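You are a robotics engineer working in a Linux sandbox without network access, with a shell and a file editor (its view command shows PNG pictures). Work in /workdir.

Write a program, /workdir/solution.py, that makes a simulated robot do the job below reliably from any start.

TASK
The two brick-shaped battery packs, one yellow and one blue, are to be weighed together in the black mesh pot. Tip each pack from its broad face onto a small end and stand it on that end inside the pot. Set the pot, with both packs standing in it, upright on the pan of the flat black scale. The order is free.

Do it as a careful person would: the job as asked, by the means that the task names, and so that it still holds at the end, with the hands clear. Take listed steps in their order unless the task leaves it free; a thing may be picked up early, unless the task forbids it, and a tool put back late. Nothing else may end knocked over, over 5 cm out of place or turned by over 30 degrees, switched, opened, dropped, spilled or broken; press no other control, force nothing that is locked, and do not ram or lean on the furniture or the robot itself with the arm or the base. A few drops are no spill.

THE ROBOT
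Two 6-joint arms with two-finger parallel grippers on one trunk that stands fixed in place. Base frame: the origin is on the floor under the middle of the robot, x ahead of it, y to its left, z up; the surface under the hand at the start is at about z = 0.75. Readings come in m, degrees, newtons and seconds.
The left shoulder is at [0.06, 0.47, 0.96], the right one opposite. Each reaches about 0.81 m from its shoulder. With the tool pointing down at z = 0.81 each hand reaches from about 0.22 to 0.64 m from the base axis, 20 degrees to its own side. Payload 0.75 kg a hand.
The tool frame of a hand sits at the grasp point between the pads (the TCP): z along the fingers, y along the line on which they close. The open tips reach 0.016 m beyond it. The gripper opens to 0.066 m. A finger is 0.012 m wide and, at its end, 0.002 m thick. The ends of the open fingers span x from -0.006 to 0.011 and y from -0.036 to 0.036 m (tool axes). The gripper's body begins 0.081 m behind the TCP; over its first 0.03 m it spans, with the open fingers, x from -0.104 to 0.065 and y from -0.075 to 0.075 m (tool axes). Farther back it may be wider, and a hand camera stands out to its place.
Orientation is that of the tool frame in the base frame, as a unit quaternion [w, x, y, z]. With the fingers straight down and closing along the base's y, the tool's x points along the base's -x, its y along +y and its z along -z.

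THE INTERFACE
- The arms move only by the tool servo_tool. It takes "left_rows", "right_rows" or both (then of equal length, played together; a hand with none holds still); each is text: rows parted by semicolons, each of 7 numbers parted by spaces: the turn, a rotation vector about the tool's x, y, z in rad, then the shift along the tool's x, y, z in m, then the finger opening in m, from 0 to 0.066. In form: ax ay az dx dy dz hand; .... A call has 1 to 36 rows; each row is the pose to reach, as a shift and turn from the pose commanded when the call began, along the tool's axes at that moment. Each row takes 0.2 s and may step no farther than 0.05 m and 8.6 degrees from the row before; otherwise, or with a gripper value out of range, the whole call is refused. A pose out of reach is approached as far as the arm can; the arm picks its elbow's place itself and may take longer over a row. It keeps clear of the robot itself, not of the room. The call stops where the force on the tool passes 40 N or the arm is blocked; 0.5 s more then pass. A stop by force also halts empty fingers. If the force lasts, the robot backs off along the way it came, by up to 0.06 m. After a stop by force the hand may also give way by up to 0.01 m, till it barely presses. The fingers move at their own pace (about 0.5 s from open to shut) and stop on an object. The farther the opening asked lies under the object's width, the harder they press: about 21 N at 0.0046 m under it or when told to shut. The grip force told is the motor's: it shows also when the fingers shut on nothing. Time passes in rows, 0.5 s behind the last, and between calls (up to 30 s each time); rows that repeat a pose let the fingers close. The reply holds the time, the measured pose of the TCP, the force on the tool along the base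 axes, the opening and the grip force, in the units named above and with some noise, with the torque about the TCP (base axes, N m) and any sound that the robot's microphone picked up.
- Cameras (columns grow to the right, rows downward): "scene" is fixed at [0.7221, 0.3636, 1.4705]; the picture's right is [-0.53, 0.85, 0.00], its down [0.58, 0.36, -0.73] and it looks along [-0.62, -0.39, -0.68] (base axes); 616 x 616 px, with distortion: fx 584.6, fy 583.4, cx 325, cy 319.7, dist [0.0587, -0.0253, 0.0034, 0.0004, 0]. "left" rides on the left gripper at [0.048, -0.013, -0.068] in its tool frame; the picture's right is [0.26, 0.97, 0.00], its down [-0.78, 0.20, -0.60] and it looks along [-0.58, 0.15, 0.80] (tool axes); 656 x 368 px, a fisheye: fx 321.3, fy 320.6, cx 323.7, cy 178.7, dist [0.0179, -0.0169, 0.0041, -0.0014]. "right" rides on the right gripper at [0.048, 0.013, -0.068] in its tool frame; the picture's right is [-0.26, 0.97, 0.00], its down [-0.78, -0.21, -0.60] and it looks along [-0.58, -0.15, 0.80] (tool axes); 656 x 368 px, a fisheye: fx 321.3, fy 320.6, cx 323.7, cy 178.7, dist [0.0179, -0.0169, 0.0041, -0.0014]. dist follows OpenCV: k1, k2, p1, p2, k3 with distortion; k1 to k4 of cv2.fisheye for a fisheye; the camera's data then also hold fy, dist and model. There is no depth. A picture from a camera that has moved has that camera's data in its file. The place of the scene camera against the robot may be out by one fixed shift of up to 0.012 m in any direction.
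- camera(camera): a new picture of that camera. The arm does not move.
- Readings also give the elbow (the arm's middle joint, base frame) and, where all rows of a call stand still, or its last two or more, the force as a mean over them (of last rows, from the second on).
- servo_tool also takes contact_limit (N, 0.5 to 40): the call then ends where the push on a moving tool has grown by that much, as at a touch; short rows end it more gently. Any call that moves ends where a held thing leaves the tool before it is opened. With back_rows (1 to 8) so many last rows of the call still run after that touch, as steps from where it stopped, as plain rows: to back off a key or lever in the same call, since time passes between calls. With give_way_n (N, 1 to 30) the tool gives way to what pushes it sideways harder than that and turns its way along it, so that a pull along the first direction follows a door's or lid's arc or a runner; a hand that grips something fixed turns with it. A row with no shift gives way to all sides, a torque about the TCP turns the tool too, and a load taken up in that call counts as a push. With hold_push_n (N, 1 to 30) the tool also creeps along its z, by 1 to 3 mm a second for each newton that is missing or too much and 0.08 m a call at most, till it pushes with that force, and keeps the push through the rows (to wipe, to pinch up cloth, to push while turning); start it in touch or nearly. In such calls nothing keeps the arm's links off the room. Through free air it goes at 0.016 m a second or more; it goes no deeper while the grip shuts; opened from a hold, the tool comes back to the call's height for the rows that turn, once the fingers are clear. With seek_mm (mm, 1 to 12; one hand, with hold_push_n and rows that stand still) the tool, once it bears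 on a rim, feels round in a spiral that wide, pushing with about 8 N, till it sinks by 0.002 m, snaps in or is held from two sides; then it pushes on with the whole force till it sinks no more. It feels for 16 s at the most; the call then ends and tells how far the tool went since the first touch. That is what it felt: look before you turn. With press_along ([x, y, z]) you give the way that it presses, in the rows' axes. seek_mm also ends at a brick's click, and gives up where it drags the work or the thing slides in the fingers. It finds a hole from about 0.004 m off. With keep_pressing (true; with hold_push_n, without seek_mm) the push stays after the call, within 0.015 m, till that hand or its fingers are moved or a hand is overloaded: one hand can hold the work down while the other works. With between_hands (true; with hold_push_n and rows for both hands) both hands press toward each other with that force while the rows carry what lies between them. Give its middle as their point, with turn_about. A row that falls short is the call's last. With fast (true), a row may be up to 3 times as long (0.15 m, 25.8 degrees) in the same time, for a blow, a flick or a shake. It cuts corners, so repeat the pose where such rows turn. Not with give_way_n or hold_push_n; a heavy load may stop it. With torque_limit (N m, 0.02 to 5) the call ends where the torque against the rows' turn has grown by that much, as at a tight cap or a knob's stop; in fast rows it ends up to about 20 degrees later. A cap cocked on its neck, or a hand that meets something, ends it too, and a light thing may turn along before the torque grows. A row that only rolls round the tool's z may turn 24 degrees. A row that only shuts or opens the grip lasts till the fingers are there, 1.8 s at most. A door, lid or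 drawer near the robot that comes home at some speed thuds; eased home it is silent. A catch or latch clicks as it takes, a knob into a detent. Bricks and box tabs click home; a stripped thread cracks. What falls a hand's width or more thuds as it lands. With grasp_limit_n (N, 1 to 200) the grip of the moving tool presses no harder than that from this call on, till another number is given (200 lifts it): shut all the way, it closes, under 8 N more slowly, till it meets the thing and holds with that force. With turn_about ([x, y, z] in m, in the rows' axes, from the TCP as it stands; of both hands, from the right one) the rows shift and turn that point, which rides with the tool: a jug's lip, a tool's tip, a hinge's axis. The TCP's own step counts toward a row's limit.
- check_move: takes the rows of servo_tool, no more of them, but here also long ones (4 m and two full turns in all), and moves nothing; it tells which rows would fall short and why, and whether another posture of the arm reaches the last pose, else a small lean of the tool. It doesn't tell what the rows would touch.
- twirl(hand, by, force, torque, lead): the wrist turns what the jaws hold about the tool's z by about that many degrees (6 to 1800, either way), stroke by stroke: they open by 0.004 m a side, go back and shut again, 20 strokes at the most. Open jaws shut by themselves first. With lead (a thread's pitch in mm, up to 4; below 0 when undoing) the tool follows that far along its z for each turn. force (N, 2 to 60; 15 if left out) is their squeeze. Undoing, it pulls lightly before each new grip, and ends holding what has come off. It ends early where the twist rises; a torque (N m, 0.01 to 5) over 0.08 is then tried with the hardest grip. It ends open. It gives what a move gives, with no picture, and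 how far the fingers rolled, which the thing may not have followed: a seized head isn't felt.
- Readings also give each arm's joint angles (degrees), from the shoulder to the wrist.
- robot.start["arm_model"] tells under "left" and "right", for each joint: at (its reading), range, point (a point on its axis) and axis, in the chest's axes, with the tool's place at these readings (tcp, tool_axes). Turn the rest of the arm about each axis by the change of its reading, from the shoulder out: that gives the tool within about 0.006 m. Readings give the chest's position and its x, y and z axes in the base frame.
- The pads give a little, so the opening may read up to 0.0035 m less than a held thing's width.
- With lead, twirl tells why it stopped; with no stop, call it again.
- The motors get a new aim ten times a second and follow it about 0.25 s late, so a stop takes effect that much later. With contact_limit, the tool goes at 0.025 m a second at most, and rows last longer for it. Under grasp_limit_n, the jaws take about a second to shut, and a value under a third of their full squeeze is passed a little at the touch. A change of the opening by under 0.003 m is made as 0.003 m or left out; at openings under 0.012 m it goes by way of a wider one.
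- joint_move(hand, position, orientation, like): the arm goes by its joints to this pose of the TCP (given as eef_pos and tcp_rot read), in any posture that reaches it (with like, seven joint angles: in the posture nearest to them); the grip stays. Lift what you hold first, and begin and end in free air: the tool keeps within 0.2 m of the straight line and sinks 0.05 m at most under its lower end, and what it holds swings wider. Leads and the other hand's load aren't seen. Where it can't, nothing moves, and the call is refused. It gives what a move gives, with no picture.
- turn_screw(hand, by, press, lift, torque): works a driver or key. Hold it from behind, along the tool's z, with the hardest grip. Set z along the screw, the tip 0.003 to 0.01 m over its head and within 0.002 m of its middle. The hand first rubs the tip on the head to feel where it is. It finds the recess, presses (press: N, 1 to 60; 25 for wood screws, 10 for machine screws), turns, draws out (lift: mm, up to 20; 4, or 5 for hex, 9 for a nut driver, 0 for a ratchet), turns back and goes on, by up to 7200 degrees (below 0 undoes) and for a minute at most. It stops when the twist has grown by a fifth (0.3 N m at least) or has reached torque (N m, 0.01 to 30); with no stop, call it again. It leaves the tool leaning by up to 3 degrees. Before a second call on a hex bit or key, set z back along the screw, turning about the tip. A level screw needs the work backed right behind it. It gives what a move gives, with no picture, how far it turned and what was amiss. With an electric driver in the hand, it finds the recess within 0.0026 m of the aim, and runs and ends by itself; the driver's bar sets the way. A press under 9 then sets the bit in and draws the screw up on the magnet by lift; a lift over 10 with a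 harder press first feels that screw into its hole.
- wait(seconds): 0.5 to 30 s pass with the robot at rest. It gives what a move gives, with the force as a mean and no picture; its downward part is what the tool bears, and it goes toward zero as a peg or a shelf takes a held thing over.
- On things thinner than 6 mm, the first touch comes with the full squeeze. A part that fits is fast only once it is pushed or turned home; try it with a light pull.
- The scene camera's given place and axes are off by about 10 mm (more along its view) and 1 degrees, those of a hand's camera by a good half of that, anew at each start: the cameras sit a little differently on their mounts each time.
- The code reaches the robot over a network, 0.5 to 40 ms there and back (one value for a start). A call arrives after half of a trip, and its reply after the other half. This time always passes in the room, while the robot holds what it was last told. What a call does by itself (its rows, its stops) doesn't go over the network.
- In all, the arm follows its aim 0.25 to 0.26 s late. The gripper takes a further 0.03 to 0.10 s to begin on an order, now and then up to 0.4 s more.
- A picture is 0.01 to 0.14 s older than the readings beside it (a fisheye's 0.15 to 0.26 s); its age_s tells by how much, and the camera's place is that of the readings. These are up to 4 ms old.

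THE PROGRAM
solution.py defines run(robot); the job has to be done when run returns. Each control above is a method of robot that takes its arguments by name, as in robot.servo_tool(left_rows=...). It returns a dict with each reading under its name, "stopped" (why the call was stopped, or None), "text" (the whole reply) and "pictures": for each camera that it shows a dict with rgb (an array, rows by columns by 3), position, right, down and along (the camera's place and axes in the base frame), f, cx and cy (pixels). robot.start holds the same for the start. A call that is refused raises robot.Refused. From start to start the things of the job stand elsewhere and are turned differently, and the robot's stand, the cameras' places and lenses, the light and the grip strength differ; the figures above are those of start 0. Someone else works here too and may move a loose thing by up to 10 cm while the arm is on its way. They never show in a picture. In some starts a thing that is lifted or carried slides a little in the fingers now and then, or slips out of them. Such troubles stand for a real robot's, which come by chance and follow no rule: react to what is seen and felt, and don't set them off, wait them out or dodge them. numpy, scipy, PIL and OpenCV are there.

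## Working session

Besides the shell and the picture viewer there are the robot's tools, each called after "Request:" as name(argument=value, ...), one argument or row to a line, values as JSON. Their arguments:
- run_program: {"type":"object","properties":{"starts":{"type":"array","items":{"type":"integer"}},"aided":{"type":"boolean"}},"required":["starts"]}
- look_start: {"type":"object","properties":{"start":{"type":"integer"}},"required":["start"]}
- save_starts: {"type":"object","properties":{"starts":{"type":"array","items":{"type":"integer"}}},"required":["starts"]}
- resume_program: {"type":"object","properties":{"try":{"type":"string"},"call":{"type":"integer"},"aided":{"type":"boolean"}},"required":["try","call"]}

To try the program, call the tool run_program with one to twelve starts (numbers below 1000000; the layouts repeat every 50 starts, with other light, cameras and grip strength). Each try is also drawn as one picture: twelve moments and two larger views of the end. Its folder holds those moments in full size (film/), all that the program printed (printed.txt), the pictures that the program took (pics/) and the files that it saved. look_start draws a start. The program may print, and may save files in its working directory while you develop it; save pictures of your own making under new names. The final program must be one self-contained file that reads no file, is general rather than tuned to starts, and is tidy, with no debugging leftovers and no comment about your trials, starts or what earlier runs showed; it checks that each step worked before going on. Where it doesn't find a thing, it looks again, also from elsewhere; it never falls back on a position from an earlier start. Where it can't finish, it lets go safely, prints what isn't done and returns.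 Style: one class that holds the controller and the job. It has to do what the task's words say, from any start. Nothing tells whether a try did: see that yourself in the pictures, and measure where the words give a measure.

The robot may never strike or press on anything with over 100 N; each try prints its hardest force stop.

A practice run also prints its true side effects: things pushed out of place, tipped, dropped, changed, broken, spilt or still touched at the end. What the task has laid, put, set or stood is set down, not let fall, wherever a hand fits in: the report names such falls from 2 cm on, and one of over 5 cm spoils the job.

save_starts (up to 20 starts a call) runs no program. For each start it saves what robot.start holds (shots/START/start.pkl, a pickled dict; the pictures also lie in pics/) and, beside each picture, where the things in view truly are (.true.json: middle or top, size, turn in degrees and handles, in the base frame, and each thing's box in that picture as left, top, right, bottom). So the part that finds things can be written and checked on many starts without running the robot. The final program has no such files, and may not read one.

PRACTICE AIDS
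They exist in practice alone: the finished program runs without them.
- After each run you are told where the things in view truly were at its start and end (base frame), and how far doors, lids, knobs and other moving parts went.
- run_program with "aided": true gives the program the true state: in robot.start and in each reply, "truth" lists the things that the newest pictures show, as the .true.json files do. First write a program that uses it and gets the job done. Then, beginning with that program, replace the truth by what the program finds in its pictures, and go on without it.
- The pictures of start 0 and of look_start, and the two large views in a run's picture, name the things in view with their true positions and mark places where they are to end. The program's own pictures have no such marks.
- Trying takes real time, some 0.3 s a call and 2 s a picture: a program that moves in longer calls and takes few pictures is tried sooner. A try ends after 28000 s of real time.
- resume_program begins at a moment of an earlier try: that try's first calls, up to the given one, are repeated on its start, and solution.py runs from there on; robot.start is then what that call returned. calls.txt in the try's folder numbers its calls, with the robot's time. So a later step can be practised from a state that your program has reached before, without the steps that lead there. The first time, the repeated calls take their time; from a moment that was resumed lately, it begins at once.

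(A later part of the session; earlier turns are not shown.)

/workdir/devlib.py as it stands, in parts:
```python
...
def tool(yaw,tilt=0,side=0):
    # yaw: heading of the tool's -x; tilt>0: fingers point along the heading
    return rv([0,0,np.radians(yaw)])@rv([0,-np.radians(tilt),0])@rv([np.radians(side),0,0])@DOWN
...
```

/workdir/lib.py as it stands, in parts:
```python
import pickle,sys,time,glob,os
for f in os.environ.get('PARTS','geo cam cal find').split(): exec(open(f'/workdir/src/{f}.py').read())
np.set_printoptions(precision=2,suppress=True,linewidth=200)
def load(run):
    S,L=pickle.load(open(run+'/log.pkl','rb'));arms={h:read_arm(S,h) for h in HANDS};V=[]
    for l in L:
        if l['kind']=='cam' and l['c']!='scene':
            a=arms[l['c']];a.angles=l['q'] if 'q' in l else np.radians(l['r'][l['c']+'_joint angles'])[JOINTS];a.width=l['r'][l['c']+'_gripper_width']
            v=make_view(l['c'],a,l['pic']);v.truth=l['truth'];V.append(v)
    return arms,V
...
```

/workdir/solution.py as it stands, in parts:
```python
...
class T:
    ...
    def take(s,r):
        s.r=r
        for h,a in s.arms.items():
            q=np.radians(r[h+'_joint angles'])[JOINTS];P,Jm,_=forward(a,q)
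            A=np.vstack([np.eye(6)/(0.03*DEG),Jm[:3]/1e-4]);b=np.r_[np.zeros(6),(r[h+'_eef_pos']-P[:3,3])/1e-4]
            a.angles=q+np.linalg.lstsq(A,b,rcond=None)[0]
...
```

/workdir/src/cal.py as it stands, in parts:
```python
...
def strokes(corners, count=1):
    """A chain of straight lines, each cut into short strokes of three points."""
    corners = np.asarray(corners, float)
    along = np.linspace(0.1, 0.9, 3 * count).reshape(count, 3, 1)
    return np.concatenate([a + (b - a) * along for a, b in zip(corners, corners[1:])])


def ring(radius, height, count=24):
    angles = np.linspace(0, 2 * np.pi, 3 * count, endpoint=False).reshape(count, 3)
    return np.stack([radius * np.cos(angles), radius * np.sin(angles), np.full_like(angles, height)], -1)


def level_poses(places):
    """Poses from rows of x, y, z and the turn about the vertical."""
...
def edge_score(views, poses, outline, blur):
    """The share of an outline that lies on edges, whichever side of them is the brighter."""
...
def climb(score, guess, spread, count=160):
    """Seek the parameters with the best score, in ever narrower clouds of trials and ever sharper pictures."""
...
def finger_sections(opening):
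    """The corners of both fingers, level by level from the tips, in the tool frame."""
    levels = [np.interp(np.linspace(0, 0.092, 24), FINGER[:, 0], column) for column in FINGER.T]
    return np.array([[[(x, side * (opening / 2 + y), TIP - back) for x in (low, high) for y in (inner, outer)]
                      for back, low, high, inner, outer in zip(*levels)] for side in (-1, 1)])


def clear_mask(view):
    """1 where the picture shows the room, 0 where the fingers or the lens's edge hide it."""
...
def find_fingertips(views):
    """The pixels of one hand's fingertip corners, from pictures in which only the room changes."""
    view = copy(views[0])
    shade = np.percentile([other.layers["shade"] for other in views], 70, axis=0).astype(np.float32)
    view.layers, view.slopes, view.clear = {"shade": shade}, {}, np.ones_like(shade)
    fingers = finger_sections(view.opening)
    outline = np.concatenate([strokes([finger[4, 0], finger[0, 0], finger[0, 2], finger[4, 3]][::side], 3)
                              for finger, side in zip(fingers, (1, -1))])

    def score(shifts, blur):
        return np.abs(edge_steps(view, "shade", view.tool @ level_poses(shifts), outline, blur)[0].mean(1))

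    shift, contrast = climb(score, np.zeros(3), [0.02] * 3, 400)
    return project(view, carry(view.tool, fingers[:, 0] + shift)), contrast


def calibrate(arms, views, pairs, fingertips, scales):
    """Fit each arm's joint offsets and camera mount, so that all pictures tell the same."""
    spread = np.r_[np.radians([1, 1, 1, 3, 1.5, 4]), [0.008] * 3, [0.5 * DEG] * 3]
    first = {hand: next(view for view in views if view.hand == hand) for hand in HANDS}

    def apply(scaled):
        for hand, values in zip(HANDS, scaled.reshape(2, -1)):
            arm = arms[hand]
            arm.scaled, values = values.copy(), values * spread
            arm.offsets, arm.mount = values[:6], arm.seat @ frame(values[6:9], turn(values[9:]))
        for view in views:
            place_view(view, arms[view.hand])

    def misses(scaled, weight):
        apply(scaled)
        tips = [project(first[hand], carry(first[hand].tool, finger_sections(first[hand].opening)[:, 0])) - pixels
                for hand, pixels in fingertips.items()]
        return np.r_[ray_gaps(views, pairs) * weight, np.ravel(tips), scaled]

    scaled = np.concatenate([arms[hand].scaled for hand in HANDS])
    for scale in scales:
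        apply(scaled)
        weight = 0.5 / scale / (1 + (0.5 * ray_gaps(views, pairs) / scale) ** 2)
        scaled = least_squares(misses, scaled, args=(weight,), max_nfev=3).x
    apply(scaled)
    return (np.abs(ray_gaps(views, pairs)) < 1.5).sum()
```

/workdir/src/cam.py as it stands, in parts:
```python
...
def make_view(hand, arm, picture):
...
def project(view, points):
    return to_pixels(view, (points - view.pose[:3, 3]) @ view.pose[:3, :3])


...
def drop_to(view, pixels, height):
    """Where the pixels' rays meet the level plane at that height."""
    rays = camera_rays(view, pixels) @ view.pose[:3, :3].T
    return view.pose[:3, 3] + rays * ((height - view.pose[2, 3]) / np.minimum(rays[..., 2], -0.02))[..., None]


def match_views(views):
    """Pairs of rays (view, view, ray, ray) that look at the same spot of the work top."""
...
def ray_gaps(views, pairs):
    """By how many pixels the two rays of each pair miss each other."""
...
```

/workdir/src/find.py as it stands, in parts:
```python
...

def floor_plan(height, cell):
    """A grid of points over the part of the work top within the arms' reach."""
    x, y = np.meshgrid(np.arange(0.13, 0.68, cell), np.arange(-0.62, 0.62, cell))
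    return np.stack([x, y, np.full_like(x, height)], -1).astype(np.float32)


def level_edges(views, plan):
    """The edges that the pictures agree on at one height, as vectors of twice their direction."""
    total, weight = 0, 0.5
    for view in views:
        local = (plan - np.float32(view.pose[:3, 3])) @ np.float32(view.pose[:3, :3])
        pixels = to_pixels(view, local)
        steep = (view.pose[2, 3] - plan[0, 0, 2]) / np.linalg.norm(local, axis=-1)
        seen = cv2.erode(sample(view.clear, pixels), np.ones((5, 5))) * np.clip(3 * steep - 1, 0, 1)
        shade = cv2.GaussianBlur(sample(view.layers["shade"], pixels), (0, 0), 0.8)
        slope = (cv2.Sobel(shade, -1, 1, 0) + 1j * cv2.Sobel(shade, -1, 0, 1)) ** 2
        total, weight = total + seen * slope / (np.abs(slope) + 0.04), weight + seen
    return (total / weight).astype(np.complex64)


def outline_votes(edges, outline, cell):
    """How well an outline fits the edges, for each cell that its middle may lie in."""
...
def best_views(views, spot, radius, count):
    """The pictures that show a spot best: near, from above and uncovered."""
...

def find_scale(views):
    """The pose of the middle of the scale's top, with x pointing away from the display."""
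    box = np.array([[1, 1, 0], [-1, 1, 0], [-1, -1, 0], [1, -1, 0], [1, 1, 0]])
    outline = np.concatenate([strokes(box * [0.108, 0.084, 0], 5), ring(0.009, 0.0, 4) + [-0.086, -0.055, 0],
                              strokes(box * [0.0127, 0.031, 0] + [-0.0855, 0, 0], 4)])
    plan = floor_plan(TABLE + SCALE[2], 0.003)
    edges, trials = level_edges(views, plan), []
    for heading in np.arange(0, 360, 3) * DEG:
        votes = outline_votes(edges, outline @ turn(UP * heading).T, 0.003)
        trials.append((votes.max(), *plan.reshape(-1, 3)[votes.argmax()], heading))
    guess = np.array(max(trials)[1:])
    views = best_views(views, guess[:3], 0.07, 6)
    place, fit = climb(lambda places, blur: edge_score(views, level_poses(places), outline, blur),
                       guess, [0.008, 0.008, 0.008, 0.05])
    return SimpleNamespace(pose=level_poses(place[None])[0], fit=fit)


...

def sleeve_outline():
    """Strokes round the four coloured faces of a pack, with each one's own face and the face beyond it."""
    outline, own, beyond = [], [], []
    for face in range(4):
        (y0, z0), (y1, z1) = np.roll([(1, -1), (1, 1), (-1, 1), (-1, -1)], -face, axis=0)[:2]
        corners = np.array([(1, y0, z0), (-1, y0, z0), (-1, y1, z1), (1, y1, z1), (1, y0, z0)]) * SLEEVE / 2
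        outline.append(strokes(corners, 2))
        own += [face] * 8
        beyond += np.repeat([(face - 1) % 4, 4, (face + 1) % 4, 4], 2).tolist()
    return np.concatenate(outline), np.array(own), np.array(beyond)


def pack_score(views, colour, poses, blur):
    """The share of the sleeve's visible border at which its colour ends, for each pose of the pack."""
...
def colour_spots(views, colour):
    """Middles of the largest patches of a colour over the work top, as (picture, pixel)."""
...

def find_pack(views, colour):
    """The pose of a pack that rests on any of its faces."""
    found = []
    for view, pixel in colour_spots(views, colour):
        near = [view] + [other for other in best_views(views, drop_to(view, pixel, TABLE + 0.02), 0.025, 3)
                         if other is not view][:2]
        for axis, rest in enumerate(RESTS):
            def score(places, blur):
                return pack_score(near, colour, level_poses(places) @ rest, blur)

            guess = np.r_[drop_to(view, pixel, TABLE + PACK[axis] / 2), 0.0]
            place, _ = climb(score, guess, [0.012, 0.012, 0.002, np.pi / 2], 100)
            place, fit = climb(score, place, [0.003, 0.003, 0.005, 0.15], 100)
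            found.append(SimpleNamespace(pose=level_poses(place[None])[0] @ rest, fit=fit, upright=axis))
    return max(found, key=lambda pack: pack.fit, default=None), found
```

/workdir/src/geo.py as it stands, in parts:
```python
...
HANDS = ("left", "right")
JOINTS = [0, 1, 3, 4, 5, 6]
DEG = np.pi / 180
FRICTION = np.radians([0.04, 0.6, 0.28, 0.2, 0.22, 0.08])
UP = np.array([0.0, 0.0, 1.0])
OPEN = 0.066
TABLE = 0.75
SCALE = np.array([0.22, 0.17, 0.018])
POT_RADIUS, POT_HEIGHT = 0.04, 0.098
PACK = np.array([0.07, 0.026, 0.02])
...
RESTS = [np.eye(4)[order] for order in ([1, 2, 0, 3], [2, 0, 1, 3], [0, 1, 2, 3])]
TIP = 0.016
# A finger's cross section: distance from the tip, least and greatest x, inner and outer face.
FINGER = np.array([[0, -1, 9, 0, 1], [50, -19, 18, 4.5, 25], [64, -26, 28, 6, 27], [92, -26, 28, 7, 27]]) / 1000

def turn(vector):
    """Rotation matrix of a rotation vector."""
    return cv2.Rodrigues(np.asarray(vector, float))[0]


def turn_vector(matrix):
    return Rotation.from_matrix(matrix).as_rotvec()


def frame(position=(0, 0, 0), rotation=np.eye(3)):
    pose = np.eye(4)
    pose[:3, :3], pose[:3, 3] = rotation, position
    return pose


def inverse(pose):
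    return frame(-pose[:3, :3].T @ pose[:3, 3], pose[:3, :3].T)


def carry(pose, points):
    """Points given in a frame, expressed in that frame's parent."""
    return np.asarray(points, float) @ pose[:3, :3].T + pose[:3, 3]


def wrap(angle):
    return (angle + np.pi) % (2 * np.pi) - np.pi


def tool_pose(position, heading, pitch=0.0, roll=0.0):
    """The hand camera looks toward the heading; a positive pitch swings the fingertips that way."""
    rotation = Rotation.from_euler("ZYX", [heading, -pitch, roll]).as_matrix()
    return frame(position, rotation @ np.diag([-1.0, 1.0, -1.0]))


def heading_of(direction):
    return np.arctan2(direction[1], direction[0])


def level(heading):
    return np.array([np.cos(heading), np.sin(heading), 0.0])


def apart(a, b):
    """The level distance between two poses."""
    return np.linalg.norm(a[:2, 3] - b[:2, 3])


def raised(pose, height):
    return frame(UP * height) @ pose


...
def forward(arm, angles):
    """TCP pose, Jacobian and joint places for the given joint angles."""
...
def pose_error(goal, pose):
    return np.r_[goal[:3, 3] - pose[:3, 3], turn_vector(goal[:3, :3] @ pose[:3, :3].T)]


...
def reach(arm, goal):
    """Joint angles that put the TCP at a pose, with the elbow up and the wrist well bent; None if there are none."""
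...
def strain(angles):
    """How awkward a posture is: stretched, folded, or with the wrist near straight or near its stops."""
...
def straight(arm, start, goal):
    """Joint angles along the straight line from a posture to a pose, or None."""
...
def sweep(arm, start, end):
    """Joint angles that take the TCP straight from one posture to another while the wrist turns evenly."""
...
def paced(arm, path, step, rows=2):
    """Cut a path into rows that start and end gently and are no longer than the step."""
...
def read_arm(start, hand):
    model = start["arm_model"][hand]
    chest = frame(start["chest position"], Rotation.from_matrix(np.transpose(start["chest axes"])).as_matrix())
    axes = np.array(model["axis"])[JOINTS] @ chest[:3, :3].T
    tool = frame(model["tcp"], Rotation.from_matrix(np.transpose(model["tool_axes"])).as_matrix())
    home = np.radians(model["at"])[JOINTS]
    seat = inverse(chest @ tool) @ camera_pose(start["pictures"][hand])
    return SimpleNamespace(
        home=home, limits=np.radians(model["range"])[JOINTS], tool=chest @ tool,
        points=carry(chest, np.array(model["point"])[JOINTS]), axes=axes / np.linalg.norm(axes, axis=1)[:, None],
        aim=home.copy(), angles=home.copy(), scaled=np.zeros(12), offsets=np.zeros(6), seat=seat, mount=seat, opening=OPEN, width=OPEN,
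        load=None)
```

View /workdir/m.png

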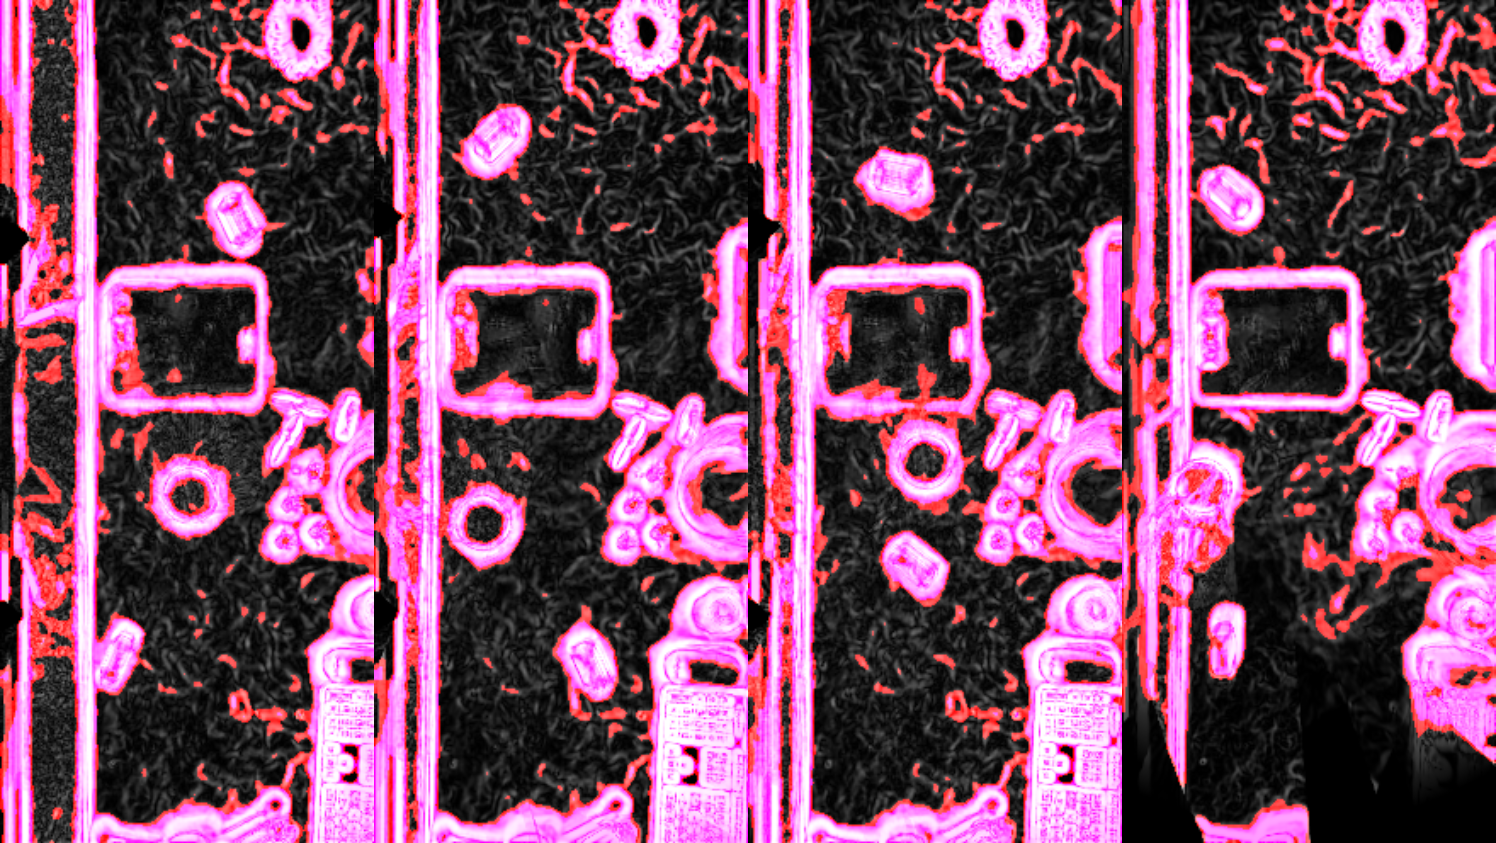

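```bash
cd /workdir; python - <<'E'
s=open('src/find.py').read()
s=s.replace("def level_edges(views, plan):","def level_edges(views, plan, faint=0.04):").replace("(np.abs(slope) + 0.04)","(np.abs(slope) + faint)")
s=s.replace('''def floor_plan(height, cell):''','''def floor_plan(height, cell):''')
a=s.index('def find_scale');b=s.index('def sleeve_outline')
s=s[:a]+'''def scale_score(views, poses, blur):
    return edge_score(views, poses, scale_outline(), blur)


def scale_outline():
    """The top's border, the tare button and the display."""
    box = np.array([[1, 1, 0], [-1, 1, 0], [-1, -1, 0], [1, -1, 0], [1, 1, 0]])
    return np.concatenate([strokes(box * [0.108, 0.084, 0], 5), ring(0.009, 0.0, 4) + [-0.086, -0.055, 0],
                           strokes(box * [0.0127, 0.031, 0] + [-0.0855, 0, 0], 4)])


def pot_outline():
    """The inner and outer border of the rim's ring and of the foot's."""
    return np.concatenate([ring(radius, height) for height in (POT_HEIGHT - 0.002, 0.003) for radius in (0.0372, 0.0404)])


def score_of(name, views, poses, blur):
    if name in PACKS:
        return pack_score(views, name, poses, blur)
    return edge_score(views, poses, pot_outline() if name == "pot" else scale_outline(), blur)


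def refit(name, views, pose, spread):
    """Shift a thing (along x, y, z) and turn it (about the vertical) till it fits the pictures."""
    rest = frame(rotation=pose[:3, :3])
    place, fit = climb(lambda places, blur: score_of(name, views, level_poses(places) @ rest, blur),
                       np.r_[pose[:3, 3], 0.0][:len(spread)], spread)
    return SimpleNamespace(pose=level_poses(place[None])[0] @ rest, fit=fit, views=views)


def refit_held(name, view, held, spread):
    """How a held thing lies in the fingers, where it may have slid or turned."""
    def poses(slides):
        moves = np.tile(np.eye(4), (len(slides), 1, 1))
        moves[:, :3, :3], moves[:, :3, 3] = Rotation.from_rotvec(slides[:, 3:]).as_matrix(), slides[:, :3]
        return frame(PADS) @ moves @ frame(-PADS) @ held

    def score(slides, blur):
        return score_of(name, [view], view.tool @ poses(slides), blur) - 0.01 * ((slides / spread) ** 2).sum(1)

    slide, fit = climb(score, np.zeros(6), spread, 400)
    print('   slide', name, slide[:3] * 1000, slide[3:] / DEG, round(fit, 2), score(np.zeros((1, 6)), .0003))  # dev
    return poses(slide[None])[0], fit


def find_scale(views):
    """The middle of the scale's top, with x pointing away from the display."""
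    plan = floor_plan(TABLE + SCALE[2], 0.003)
    edges, trials = level_edges(views, plan), []
    for heading in np.arange(0, 360, 3) * DEG:
        votes = outline_votes(edges, scale_outline() @ turn(UP * heading).T, 0.003)
        trials.append((votes.max(), heading, votes.argmax()))
    _, heading, cell = max(trials)
    guess = frame(plan.reshape(-1, 3)[cell], turn(UP * heading))
    near = best_views(views, guess[:3, 3], 0.07, 6)
    return [refit("scale", near, guess, [0.008, 0.008, 0.008, 0.05])] if near else []


def find_pot(views, floors):
    """The middle of the upright pot's foot, for each height that it may stand at."""
    found = []
    for floor in floors:
        votes = [outline_votes(level_edges(views, floor_plan(floor + part[0, 0, 2], 0.002)), part, 0.002)
                 for part in np.split(pot_outline(), 2)]
        votes = np.prod([np.maximum(cv2.dilate(part, np.ones((3, 3))), 0) for part in votes], axis=0)
        guess = frame(floor_plan(floor, 0.002).reshape(-1, 3)[cv2.blur(votes, (3, 3)).argmax()])
        near = best_views(views, guess[:3, 3] + UP * POT_HEIGHT, POT_RADIUS, 4)
        if near:
            found.append(refit("pot", near, guess, [0.005, 0.005, 0.005]))
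            print('   votes', floor, votes.max(), found[-1].fit)  # dev
    return found


'''+s[b:]
s=s.replace('''def scale_score(views, poses, blur):
    return edge_score(views, poses, scale_outline(), blur)


''','')
a=s.index('def find_pack')
s=s[:a]+'''def find_pack(views, colour, floors):
    """The poses that a pack may have at each patch of its colour, resting on any of its faces."""
    found = []
    for view, pixel in colour_spots(views, colour):
        others = best_views(views, drop_to(view, pixel, TABLE + 0.02), 0.025, 3)
        near = [view] + [other for other in others if other is not view][:2]
        for floor, (axis, rest) in itertools.product(floors(view, pixel), enumerate(RESTS)):
            guess = frame(drop_to(view, pixel, floor + PACK[axis] / 2)) @ rest
            rough = refit(colour, near, guess, [0.012, 0.012, 0.002, np.pi / 2])
            found.append(refit(colour, near, rough.pose, [0.003, 0.003, 0.003, 0.15]))
            found[-1].fit -= 0.08 * (axis == 1)
    return found


def upright_axis(pose):
    return np.abs(pose[2, :3]).argmax()
'''
open('src/find.py','w').write(s)
s=open('src/geo.py').read()
s=s.replace("TIP = 0.016\n","TIP = 0.016\nPADS = np.array([0.004, 0.0, TIP])\n").replace('JOINTS = [','PACKS = ("blue", "yellow")\nJOINTS = [')
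open('src/geo.py','w').write(s)
s=open('src/cal.py').read()
s=s.replace("def calibrate(arms, views, pairs, fingertips, scales):",'''def landmark(thing, height):
    """A found thing's pixel in each of its pictures, and the height that it is known to have."""
    return [(view, project(view, thing.pose[:3, 3])) for view in thing.views], height


def calibrate(arms, views, pairs, fingertips, landmarks, scales):''')
s=s.replace('''        return np.r_[ray_gaps(views, pairs) * weight, np.ravel(tips), scaled]
''','''        spots = [np.array([drop_to(view, pixel, height) for view, pixel in sightings]) for sightings, height in landmarks]
        scatter = [(spot - spot.mean(0)).ravel() / 0.0004 for spot in spots]
        return np.concatenate([ray_gaps(views, pairs) * weight, np.ravel(tips), *scatter, scaled])
''')
open('src/cal.py','w').write(s)
E
cat > src/job.py <<'E'


# ---------------------------------------------------------------- grasps and room

def grip_pose(point, heading, pitch):
    """The tool pose that has the middle of the fingertips at a point."""
    return tool_pose(point, heading, pitch) @ frame(-PADS)


def grasps(name, pose, tipping):
    """Ways to hold a thing: the pot by its rim, a standing pack by its top, a lying one across its length."""
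    middle, found = pose[:3, 3], []
    if name == "pot":
        for heading, side, pitch in itertools.product(np.arange(0, 360, 30) * DEG, (-1, 1), (-25, -10, 10, 25)):
            point = middle + level(heading + side * np.pi / 2) * 0.0388 + UP * (POT_HEIGHT - 0.022)
            found.append((point, heading, pitch, 0.03, 0.0))
    elif upright_axis(pose) == 0:
        for side in (-1, 1):
            found.append((middle + UP * (PACK[0] / 2 - 0.01), heading_of(side * pose[:3, 1]), -14, 0.046, PACK[2]))
    else:
        axis = upright_axis(pose)
        for side, pitch in itertools.product((-1, 1), (-30, -22) if tipping else (-15, 0)):
            point = middle + side * pose[:3, 0] * (0.015 if tipping else 0) + UP * (0.0065 - PACK[axis] / 2)
            found.append((point, heading_of(side * pose[:3, 0]), pitch, 0.052, PACK[3 - axis]))
    return [SimpleNamespace(pose=grip_pose(point, heading, pitch * DEG), pitch=pitch * DEG, opening=opening, width=width)
            for point, heading, pitch, opening, width in found]


def setting_pose(held, position, heading, pitch):
    """The tool pose, near that heading and pitch, which has the held thing standing squarely at a position."""
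    pose = tool_pose((0, 0, 0), heading, pitch)
    thing = pose @ held
    axis = thing[:3, upright_axis(thing)]
    pose = frame(rotation=turn(np.cross(axis * np.sign(axis[2]), UP))) @ pose
    return frame(position - (pose @ held)[:3, 3]) @ pose


def body_points(name):
    """Points on a thing's surface, in its own frame."""
    if name == "pot":
        return np.concatenate([ring(POT_RADIUS, height, 4) for height in (0.0, POT_HEIGHT)]).reshape(-1, 3)
    if name == "scale":
        return np.array(list(itertools.product((-0.5, 0.5), (-0.5, 0.5), (-1, 0)))) * SCALE
    return np.array(list(itertools.product((-0.5, 0, 0.5), (-0.5, 0.5), (-0.5, 0.5)))) * PACK


def gripper_points():
    """Points on the gripper's body: the finger rails, and the camera housings on either side of them."""
    return np.concatenate([list(itertools.product(*spans)) for spans in (
        ((-0.028, 0.028), np.linspace(-0.076, 0.076, 7), (-0.081, -0.115)),
        ((0.045, 0.066), np.linspace(-0.04, 0.04, 4), (-0.078, -0.115)),
        ((-0.055, -0.08, -0.11), (-0.025, 0, 0.025), (-0.094, -0.12)))])


def cells(points):
    """Rows and columns of the room's height map under the points."""
    return tuple(np.clip(np.int32((points[..., :2] - [0, -0.8]) / CELL), 0, [int(0.8 / CELL) - 1, int(1.6 / CELL) - 1]).T[::-1])


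def stamp(heights, points, height):
    """Set the height map to a height over the convex patch under the points."""
    patch = np.zeros(heights.shape, np.uint8)
    cv2.fillConvexPoly(patch, cv2.convexHull(np.transpose(cells(points)[::-1]).copy()), 1)
    heights[patch > 0] = height


def clearance(arm, angles, heights, points):
    """By how much the arm, and how much the given points of the tool frame, stay above the height map."""
    pose, _, places = forward(arm, angles)
    body, points = carry(pose, GRIPPER), carry(pose, points)
    links = np.concatenate([np.linspace(places[4], end, 5) for end in (places[2], carry(pose, (0, 0, -0.14)))])
    own = np.linalg.norm(np.r_[body, links[:1]][:, :2] - arm.points[0, :2], axis=1).min() - 0.14
    return (min((body[:, 2] - heights[cells(body)]).min() - 0.01, (links[:, 2] - heights[cells(links)]).min() - 0.06, own),
            (points[:, 2] - heights[cells(points)]).min())


CELL = 0.004
GRIPPER = gripper_points()
# Poses from which the left hand looks over the work top (x, y, z, heading, pitch); the right one mirrors them.
SURVEY = [(0.30, 0.20, 1.00, 0, -20), (0.28, 0.36, 1.00, 0, -20), (0.30, 0.40, 0.93, -50, 0),
          (0.45, 0.38, 0.97, -110, -10), (0.44, 0.22, 0.97, -150, -15), (0.42, 0.20, 0.95, -90, 10),
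          (0.40, 0.20, 0.93, -100, 35), (0.32, 0.17, 0.94, -40, -15), (0.34, 0.17, 0.95, 30, 0),
          (0.44, 0.18, 0.97, 100, -15), (0.36, 0.20, 0.94, 30, 30), (0.28, 0.44, 0.99, 0, -10)]
GOOD_FIT = 0.48


def survey_pose(hand, x, y, z, heading, pitch):
    side = 1 if hand == "left" else -1
    return tool_pose((x, side * y, z), side * heading * DEG, pitch * DEG)


class Setback(Exception):
    """A step didn't go as planned, so the robot has to look again and plan anew."""


class Job:
    """Sets the pot on the scale's pan and stands both battery packs in it."""

    def __init__(self, robot):
        self.robot = robot
        self.arms = {hand: read_arm(robot.start, hand) for hand in HANDS}
        self.things = {}
        self.clutter = np.zeros((int(1.6 / CELL), int(0.8 / CELL)), np.float32)
        self.hand = None

    # ------------------------------------------------------------ moving

    def read(self, reply):
        """Take over the joint readings, sharpened by the finer reading of the TCP."""
        for hand, arm in self.arms.items():
            angles = np.radians(reply[hand + "_joint angles"])[JOINTS]
            pose, jacobian, _ = forward(arm, angles)
            miss = reply[hand + "_eef_pos"] - pose[:3, 3]
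            arm.angles = angles + jacobian[:3].T @ np.linalg.solve(jacobian[:3] @ jacobian[:3].T + 0.03 * np.eye(3), miss)
            arm.width = reply[hand + "_gripper_width"]

    def posture(self, hand):
        return self.arms[hand].angles + self.arms[hand].offsets

    def where(self, hand):
        return forward(self.arms[hand], self.posture(hand))[0]

    def command(self, aims):
        """Play rows of joint aims, given for one hand or both."""
        for first in range(0, max(map(len, aims.values())), 36):
            rows = {}
            for hand, path in aims.items():
                arm = self.arms[hand]
                origin = inverse(forward(arm, arm.aim)[0])
                moves = [origin @ forward(arm, angles)[0] for angles in path[first:first + 36]]
                rows[hand + "_rows"] = ";".join(
                    " ".join(f"{value:.6f}" for value in (*turn_vector(move[:3, :3]), *move[:3, 3], arm.opening))
                    for move in moves)
            reply = self.robot.servo_tool(**rows)
            self.read(reply)
            cut = reply["stopped"] or ("the arm fell short" if "short by" in reply["text"] else None)
            for hand, path in aims.items():
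                self.arms[hand].aim = self.arms[hand].angles.copy() if cut else path[first:first + 36][-1]
            if cut:
                print('   text', reply["text"][-600:])  # dev
                raise Setback(cut)

    def follow(self, paths, rest=False):
        """Follow rows of true joint angles; each joint is led by about as much as its friction holds it back."""
        aims = {}
        for hand, path in paths.items():
            arm = self.arms[hand]
            path = np.asarray(path) - arm.offsets
            lead, aims[hand] = arm.aim - arm.angles, []
            low, high = np.minimum(lead, -FRICTION), np.maximum(lead, FRICTION)
            for angles, step in zip(path, np.diff(path, axis=0, prepend=[arm.angles])):
                lead = np.clip(lead + 8 * step, low, high)
                aims[hand].append(angles + lead)
            aims[hand] += aims[hand][-1:] + [path[-1]] * (5 if rest else 0)
        self.command(aims)

    def line(self, hand, pose, step=0.012, rest=False):
        arm = self.arms[hand]
        path = straight(arm, self.posture(hand), pose)
        if path is None:
            raise Setback("a pose is out of reach")
        self.follow({hand: paced(arm, path, step)}, rest)

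    def home_in(self, hand, pose, tolerance=0.001):
        """Go straight to a pose and trim away what the joints' friction leaves over."""
        errors = []  # dev
        for _ in range(5):
            self.line(hand, pose, 0.007)
            errors.append(pose_error(pose, self.where(hand))[:3] * 1000)  # dev
            if np.abs(pose_error(pose, self.where(hand))[:3]).max() < tolerance:
                break
        print('   home', *errors)  # dev

    def grip(self, hand, opening):
        """Set the fingers' opening while the arm holds still."""
        arm = self.arms[hand]
        arm.opening = opening
        self.command({hand: [arm.aim + (arm.angles - arm.aim) * 0.6] * 4})

    def heights(self, without=None, margin=0.016):
        """A map of how high the room reaches, with the things widened by a margin."""
        heights = TABLE + 0.03 * self.clutter
        for name, thing in sorted(self.things.items(), key=lambda item: item[1].pose[2, 3] + (item[0] == "pot")):
            if name != without:
                points = carry(thing.pose, body_points(name))
                stamp(heights, points, points[:, 2].max())
        heights[:, :int(0.175 / CELL)] = TABLE + 0.09
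        heights[:, int(0.69 / CELL):] = TABLE + 0.25
        return cv2.dilate(heights, cv2.getStructuringElement(cv2.MORPH_ELLIPSE, (2 * round(margin / CELL) + 1,) * 2))

    def travel(self, hand, pose, rest=False):
        """Go to a pose by the lowest way (up, across and down) that clears everything."""
        arm, start, here = self.arms[hand], self.posture(hand), self.where(hand)
        points = finger_sections(max(arm.opening, arm.width))[:, ::3].reshape(-1, 3)
        if arm.load:
            points = np.r_[points, carry(arm.load.held, body_points(arm.load.name))]
        heights, end = self.heights(arm.load and arm.load.name), reach(arm, pose)
        for height in min(here[2, 3], pose[2, 3]) + np.arange(0, 0.3, 0.015) if end is not None else ():
            up = straight(arm, start, raised(here, max(height - here[2, 3], 0)))
            down = straight(arm, end, raised(pose, max(height - pose[2, 3], 0)))
            if up is None or down is None:
                break
            across = sweep(arm, up[-1], down[-1])
            if all(min(np.subtract(clearance(arm, angles, heights, points), (0, 0.012))) > 0 for angles in across):
                legs = [up] * int(height > here[2, 3]) + [across] + [down[::-1]] * int(height > pose[2, 3])
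                return self.follow({hand: np.concatenate([paced(arm, leg, 0.025) for leg in legs])}, rest)
        raise Setback("there is no clear way for the " + hand + " hand")

    def use(self, hand):
        """Hand the middle of the work top over to one arm; the other waits at its own side."""
        if self.hand not in (None, hand):
            self.travel(self.hand, survey_pose(self.hand, *SURVEY[-1]), rest=True)
        self.hand = hand

    # ------------------------------------------------------------ seeing

    def look(self, hand):
        view = make_view(hand, self.arms[hand], self.robot.camera(camera=hand)["pictures"][hand])
        LOG.view(view)  # dev
        return view

    def survey(self):
        """Look over the work top with both hands, calibrate the arms by those pictures and find the things."""
        views = []
        for stop in SURVEY:
            paths = {hand: sweep(arm, self.posture(hand), reach(arm, survey_pose(hand, *stop)))
                     for hand, arm in self.arms.items()}
            rows = max(len(paced(self.arms[hand], path, 0.03)) for hand, path in paths.items())
            self.follow({hand: paced(self.arms[hand], path, 0.03, rows) for hand, path in paths.items()}, rest=True)
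            views += [self.look(hand) for hand in HANDS]
        fingertips = {hand: find_fingertips([view for view in views if view.hand == hand]) for hand in HANDS}
        pairs = match_views(views)
        matches = calibrate(self.arms, views, pairs, fingertips, [], (20, 8, 3, 1.5, 1))
        for view in views:
            view.clear = clear_mask(view)
        for name in ("scale", "pot", *PACKS):
            self.find(name, views)
        known = {"scale": SCALE[2], "pot": 0.0, "blue": PACK[2] / 2, "yellow": PACK[2] / 2}
        landmarks = [landmark(thing, TABLE + known[name]) for name, thing in self.things.items()
                     if thing.fit > 0.6 and abs(thing.pose[2, 3] - TABLE - known[name]) < 0.009]
        calibrate(self.arms, views, pairs, fingertips, landmarks, (1, 0.7))
        print('calibrated', matches, [(a.offsets / DEG, a.scaled[6:9] * 8) for a in self.arms.values()])  # dev
        for name, thing in self.things.items():
            self.things[name] = refit(name, thing.views, thing.pose, [0.008, 0.008, 0.008, 0.05])
            LOG.thing(name, self.things[name])  # dev
        self.map_clutter(views)

    def map_clutter(self, views):
        """Mark where something other than the things of the job lies on the work top."""
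        plan = floor_plan(TABLE + 0.005, CELL / 2)
        busy = cv2.GaussianBlur(np.abs(level_edges(views, plan, 0.4)), (0, 0), 1.5) > 0.2
        self.clutter[:] = 1
        self.clutter[cells(plan.reshape(-1, 3))] = 0
        self.clutter[cells(plan[busy])] = 1
        for name, thing in self.things.items():
            points = carry(thing.pose, body_points(name))
            stamp(self.clutter, (points[:, None] + ring(0.016, 0.0, 3).reshape(-1, 3)).reshape(-1, 3), 0)

    def floors(self, view, pixel):
        """The heights that a pack seen at a pixel may rest at: the work top's, the scale's or the pot's floor."""
        floors = [TABLE]
        if "scale" in self.things:
            spot = carry(inverse(self.things["scale"].pose), drop_to(view, pixel, TABLE + SCALE[2] + 0.02))
            outside = (np.abs(spot) - SCALE / 2)[:2].max()
            floors = [TABLE] * int(outside > -0.03) + [TABLE + SCALE[2] + 0.002] * int(outside < 0.03)
        return floors

    def find(self, name, views):
        """Seek a thing anywhere in the pictures, and note it if it is there."""
        if name == "scale":
            found = find_scale(views)
        elif name == "pot":
            found = find_pot(views, (TABLE, TABLE + SCALE[2]))
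        else:
            found = find_pack(views, name, self.floors)
        best = max(found, key=lambda thing: thing.fit, default=None)
        print('   find', name, np.array([thing.fit for thing in found]))  # dev
        best and LOG.thing(name, best)  # dev
        if best is not None and best.fit > GOOD_FIT:
            self.things[name] = best
        return best is not None and best.fit > GOOD_FIT

    def viewpoint(self, hand, spot, distance, slant, taken=()):
        """An easy pose from which the hand's camera sees a spot at that slant, from another side than those taken."""
        arm, heights, best = self.arms[hand], self.heights(), (np.inf, None)
        points = finger_sections(OPEN)[:, ::3].reshape(-1, 3)
        for heading, more in itertools.product(np.arange(0, 360, 20) * DEG, (0, 12, 24)):
            pose = sighting_pose(arm, spot, distance, heading, (slant + more - 26) * DEG, 26 * DEG)
            angles = reach(arm, pose)
            if angles is not None and min(clearance(arm, angles, heights, points)) > 0.015:
                alike = sum(max(view.tool[:2, 0] @ pose[:2, 0], 0) for view in taken)
                cost = strain(angles) + 0.3 * np.abs(angles - self.posture(hand)).sum() + 3 * alike + more / 15
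                best = min(best, (cost, pose), key=lambda entry: entry[0])
        if best[1] is None:
            raise Setback("there is no place to look from")
        return best[1]

    def look_from(self, hand, pose):
        self.use(hand)
        self.travel(hand, pose, rest=True)
        return self.look(hand)

    def confirm(self, name, view):
        """Sharpen a thing's pose by a near picture; tell whether it still is where it was."""
        thing = self.things[name]
        seen = refit(name, [view], thing.pose, [0.008, 0.008, 0.003, 0.25][:3 if name == "pot" else 4])
        LOG.thing(name, seen, 'confirm')  # dev
        if seen.fit > GOOD_FIT:
            self.things[name] = seen
        return seen.fit > GOOD_FIT

    def inspect(self, name, hand):
        """Look at a thing from near by, and seek it if it isn't where it was."""
        spot = self.things[name].pose[:3, 3] + UP * (0.07 if name == "pot" else 0)
        views = []
        for distance, slant in ((0.2, 30), (0.3, 20), (0.3, 35), (0.34, 10)):
            views.append(self.look_from(hand, self.viewpoint(hand, spot, distance, slant, views)))
            if self.confirm(name, views[-1]) or self.find(name, views):
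                return
        raise Setback("the " + name + " is not to be seen")

    # ------------------------------------------------------------ planning

    def pan(self):
        return self.things["scale"].pose @ frame((0.018, 0, 0))

    def nearest_hand(self, pose):
        return min(HANDS, key=lambda hand: np.linalg.norm(pose[:2, 3] - self.arms[hand].points[0, :2]))

    def cost(self, hand, pose, heights, opening, rise):
        """How awkward it is to come down to a pose from that far above it."""
        arm = self.arms[hand]
        low, high = reach(arm, pose), reach(arm, raised(pose, rise))
        if low is None or high is None or np.abs(low - high).max() > 50 * DEG:
            return np.inf
        body, fingers = clearance(arm, low, heights, finger_sections(opening)[:, ::3].reshape(-1, 3))
        return np.inf if body < 0 else strain(low) + strain(high) + 6 * (fingers < 0) + max(0.03 - body, 0) * 30

    def free_spots(self, name, hand, room):
        """Free places on the work top, handy for that hand and not far from the thing, the best first."""
        free = cv2.distanceTransform(np.uint8(self.heights(name, 0) < TABLE + 0.005), cv2.DIST_L2, 5) * CELL
        spots = floor_plan(TABLE, 0.02).reshape(-1, 3).astype(float)
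        space = free[cells(spots)]
        span = np.linalg.norm(spots[:, :2] - self.arms[hand].points[0, :2], axis=1)
        costs = ((np.maximum(span - 0.45, 0) / 0.07) ** 2 + (np.maximum(0.32 - span, 0) / 0.04) ** 2
                 + (np.maximum(room + 0.035 - space, 0) / 0.02) ** 2
                 + 4 * np.linalg.norm(spots[:, :2] - self.things[name].pose[:2, 3], axis=1))
        return [(spots[i], costs[i]) for i in np.argsort(costs) if space[i] > room][:12]

    def plan(self, name, goals, tipping=False):
        """The hand, grasp and goal (position, heading, cost) that take a thing there with the least awkwardness."""
        pose, heights, best = self.things[name].pose, self.heights(name), None
        for hand in HANDS:
            options = [(self.cost(hand, grasp.pose, heights, grasp.opening, 0.06), grasp)
                       for grasp in grasps(name, pose, tipping)]
            for first, grasp in sorted(options, key=lambda option: option[0])[:16]:
                held, pitch = inverse(grasp.pose) @ pose, grasp.pitch + tipping * np.pi / 2
                for goal in goals if np.isfinite(first) else ():
                    if best is not None and first + goal.cost > best.cost:
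                        continue
                    end = setting_pose(held, goal.position, goal.heading, pitch)
                    cost = first + goal.cost + self.cost(hand, end, goal.heights, grasp.opening, goal.rise)
                    if np.isfinite(cost):
                        turned = reach(self.arms[hand], end) - reach(self.arms[hand], grasp.pose)
                        cost += 0.15 * np.abs(turned).sum() + goal.sequel(end @ held)
                    if cost < (np.inf if best is None else best.cost):
                        best = SimpleNamespace(cost=cost, name=name, hand=hand, grasp=grasp, goal=goal, held=held,
                                               pitch=pitch, tipping=tipping)
        print('   plan', name, best and (best.hand, round(best.cost, 2), best.goal.position, round(best.goal.heading / DEG), round(best.pitch / DEG)))  # dev
        return best

    def goals_on_table(self, name, height, hand):
        """Free places to set a thing down at, so that this hand can take it next."""
        heights = self.heights(name)

        def sequel(pose):
            tipping = name in PACKS and upright_axis(pose) != 0
            return min(self.cost(hand, grasp.pose, heights, grasp.opening, 0.06)
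                       for grasp in grasps(name, pose, tipping)[::1 if name in PACKS else 5])

        return [SimpleNamespace(position=spot + UP * height, heading=heading, cost=cost, rise=0.05, heights=heights,
                                sequel=sequel, in_pot=False)
                for spot, cost in self.free_spots(name, hand, 0.055 if name == "pot" else 0.035)
                for heading in np.arange(0, 360, 20) * DEG]

    def goals_on_pan(self):
        heights = self.heights("pot")
        return [SimpleNamespace(position=self.pan()[:3, 3], heading=heading, cost=0, rise=0.04, heights=heights,
                                sequel=lambda pose: 0, in_pot=False) for heading in np.arange(0, 360, 20) * DEG]

    def goals_in_pot(self, name):
        """Places beside the pot's middle, opposite the other pack if that is in, with the fingers leaning inward."""
        pot, heights = self.things["pot"].pose, self.heights("pot")
        others = [self.things[other].pose for other in PACKS if other != name and self.is_in_pot(other)]
        arm = self.arms[self.nearest_hand(pot)]
        outward = heading_of(pot[:3, 3] - arm.points[0])
        headings = [heading_of(other[:3, 3] - pot[:3, 3]) for other in others] or outward + np.radians([-90, 90])
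        return [SimpleNamespace(position=pot[:3, 3] - level(heading) * 0.0175 + UP * (0.004 + PACK[0] / 2),
                                heading=heading, cost=0, rise=0.108, heights=np.minimum(heights, pot[2, 3]),
                                sequel=lambda pose: 0, in_pot=True) for heading in headings]

    def is_in_pot(self, name):
        return apart(self.things[name].pose, self.things["pot"].pose) < POT_RADIUS

    # ------------------------------------------------------------ handling

    def pick(self, plan):
        """Look at the thing once more from over the grasp, take it and check the grip."""
        name, hand, arm = plan.name, plan.hand, self.arms[plan.hand]
        before = self.things[name].pose
        standing = name in PACKS and upright_axis(before) == 0
        spot, distance, slant = ((before[:3, 3] + UP * POT_HEIGHT, 0.16, 22) if name == "pot" else
                                 (before[:3, 3], 0.17, 42) if standing else (before[:3, 3], 0.145, 28))
        heading = heading_of(-plan.grasp.pose[:3, 0])
        view = self.look_from(hand, sighting_pose(arm, spot, distance, heading, plan.grasp.pitch, slant * DEG))
        if not self.confirm(name, view):
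            self.find(name, [view])
            raise Setback("the " + name + " isn't where it was")
        pose = self.things[name].pose
        grasp = min(grasps(name, pose, plan.tipping),
                    key=lambda grasp: np.linalg.norm(pose_error(grasp.pose, plan.grasp.pose) * [5, 5, 5, 1, 1, 1]))
        arm.opening = grasp.opening
        self.line(hand, raised(grasp.pose, 0.03), 0.02)
        self.home_in(hand, grasp.pose)
        self.grip(hand, 0.0)
        print('   gripped', arm.width)  # dev
        plan.held = inverse(self.where(hand)) @ pose
        if name in PACKS:
            plan.held[1, 3] = 0.0
        if abs(arm.width - grasp.width) > 0.0045:
            raise Setback("the fingers missed the " + name)
        arm.load = plan

    def put(self, plan):
        """Carry the held thing over its goal, see how it hangs in the fingers and set it down."""
        name, hand, goal, arm = plan.name, plan.hand, plan.goal, self.arms[plan.hand]
        hover = goal.rise + 0.004 if goal.in_pot else 0.02
        self.travel(hand, raised(setting_pose(plan.held, goal.position, goal.heading, plan.pitch), hover), rest=True)
        view = self.look(hand)
        spread = [0.006, 0.002, 0.008, 0.12, 0.15, 0.05] if name == "pot" else [0.008, 0.001, 0.008, 0.03, 0.2, 0.03]
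        held, fit = refit_held(name, view, plan.held, spread)
        LOG.thing(name, SimpleNamespace(pose=view.tool @ held, fit=fit, views=[view]), 'held')  # dev
        if goal.in_pot:
            self.confirm("pot", view)
            goal = min(self.goals_in_pot(name), key=lambda other: abs(wrap(other.heading - goal.heading)))
        pose = setting_pose(plan.held, goal.position, goal.heading, plan.pitch)
        for height in (0.1, 0.075, 0.035, 0.004) if goal.in_pot else (0.004,):
            self.home_in(hand, raised(pose, height), 0.0012)
        self.line(hand, raised(pose, -0.003), 0.003)
        print('   set', pose_error(pose, self.where(hand))[:3] * 1000, arm.width)  # dev
        self.look(hand)  # dev
        self.things[name] = SimpleNamespace(pose=pose @ plan.held, fit=0, views=[])
        self.grip(hand, arm.width + 0.006 if goal.in_pot else plan.grasp.opening)
        arm.load = None
        self.withdraw(hand)

    def withdraw(self, hand):
        """Draw the fingers back along themselves, and open them when they are clear."""
        self.line(hand, self.where(hand) @ frame((0, 0, -0.055)), 0.008)
        self.arms[hand].opening = OPEN

    def carry_out(self, plan):
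        self.pick(plan)
        self.put(plan)
        self.inspect(plan.name, plan.hand if plan.goal.in_pot or plan.name == "pot" else self.nearest_hand(self.pan()))

    # ------------------------------------------------------------ the job

    def next_plan(self):
        """The next thing to move, or None when the job is done."""
        server = self.nearest_hand(self.pan())
        if apart(self.things["pot"].pose, self.pan()) > 0.025:
            plan = self.plan("pot", self.goals_on_pan())
            if plan is None or plan.cost > 8:
                plan = self.plan("pot", self.goals_on_table("pot", 0.0, server))
            return plan
        for name in PACKS:
            if self.is_in_pot(name):
                continue
            if upright_axis(self.things[name].pose) == 0:
                return self.plan(name, self.goals_in_pot(name))
            return self.plan(name, self.goals_on_table(name, PACK[0] / 2, server), tipping=True)

    def run(self):
        self.survey()
        for _ in range(8):
            plan = self.next_plan()
            if plan is None:
                break
            try:
                self.carry_out(plan)
            except Setback as setback:
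                print("Setback:", setback)
                break
        self.use(None)


def sighting_pose(arm, spot, distance, heading, pitch, slant):
    """The tool pose that has a spot at that distance from the camera, slanting that far from the fingers' line."""
    sight = np.array([-np.sin(slant), 0, np.cos(slant)]) * distance + arm.mount[:3, 3] * [1, 0, 1]
    return tool_pose(spot, heading, pitch) @ frame(-sight)


def run(robot):
    Job(robot).run()
E
sed -i 's/    shift, contrast = climb/    shift, _ = climb/; s/fingers\[:, 0\] + shift)), contrast/fingers[:, 0] + shift))/' src/cal.py
cat > src/dev.py <<'E'


import pickle, time, traceback
np.set_printoptions(precision=2, suppress=True, linewidth=200)
class Log:
    def __init__(s): s.views=[];s.things=[];s.truth=None;s.t=0;s.pic=0;s.calls=0;s.moves=[]
    def view(s,v): v.truth=s.truth;v.n=s.calls;s.views.append(v)
    def thing(s,name,t,tag='found'):
        full={'pot':'pen pot','scale':'parts scale'}.get(name,name+' battery pack');err=''
        for T in [T for v in t.views[::-1] for T in v.truth or []]:
            if T['name']==full and 'centre' in T:
                c=carry(t.pose,{'pot':(0,0,.049),'scale':(0,0,-.009)}.get(name,(0,0,0)));err='err %s tilt %s'%((c-T['centre'])*1000,T.get('tilt'));break
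        print('  #%d t%.0f'%(s.calls,s.t),tag,name,t.pose[:3,3]*1000,'up',upright_axis(t.pose),'fit %.2f'%t.fit,err)
        s.things.append((tag,name,t.pose.copy(),t.fit,[v.n for v in t.views]))
LOG=Log()
class Spy:
    def __init__(s,r): s.r=r;s.start=r.start;s.Refused=r.Refused
    def __getattr__(s,k):
        def f(**kw):
            r=getattr(s.r,k)(**kw);LOG.calls+=1;LOG.t=r.get('time_s',LOG.t)
            if k=='camera':LOG.truth=r.get('truth')
            else:LOG.moves.append((LOG.calls,{a:b for a,b in r.items() if a not in('pictures','text','truth')},{h:a.aim.copy() for h,a in LOG.job.arms.items()}))
            return r
        return f
def run(robot):
    job=LOG.job=Job(Spy(robot))
    try: job.run()
    except Exception: traceback.print_exc(file=__import__('sys').stdout)
    for v in LOG.views: v.layers=None;v.slopes={};v.clear=None
    for a in job.arms.values(): a.load=None
    pickle.dump((job.arms,LOG.views,LOG.things,LOG.moves,job.clutter),open('job.pkl','wb'))
    print('.'*3000)
E
cat > build.py <<'E'
import sys
s=''.join(open(f'/workdir/src/{f}.py').read() for f in 'geo cam cal find job'.split())
if 'final' in sys.argv:s=''.join(l for l in s.splitlines(True) if not l.rstrip().endswith('# dev'))
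else:s+=open('/workdir/src/dev.py').read().replace("    print('.'*3000)\n","")
open('/workdir/solution.py','w').write(s);compile(s,'s','exec')
E
python build.py
```

```text
(no output)
```

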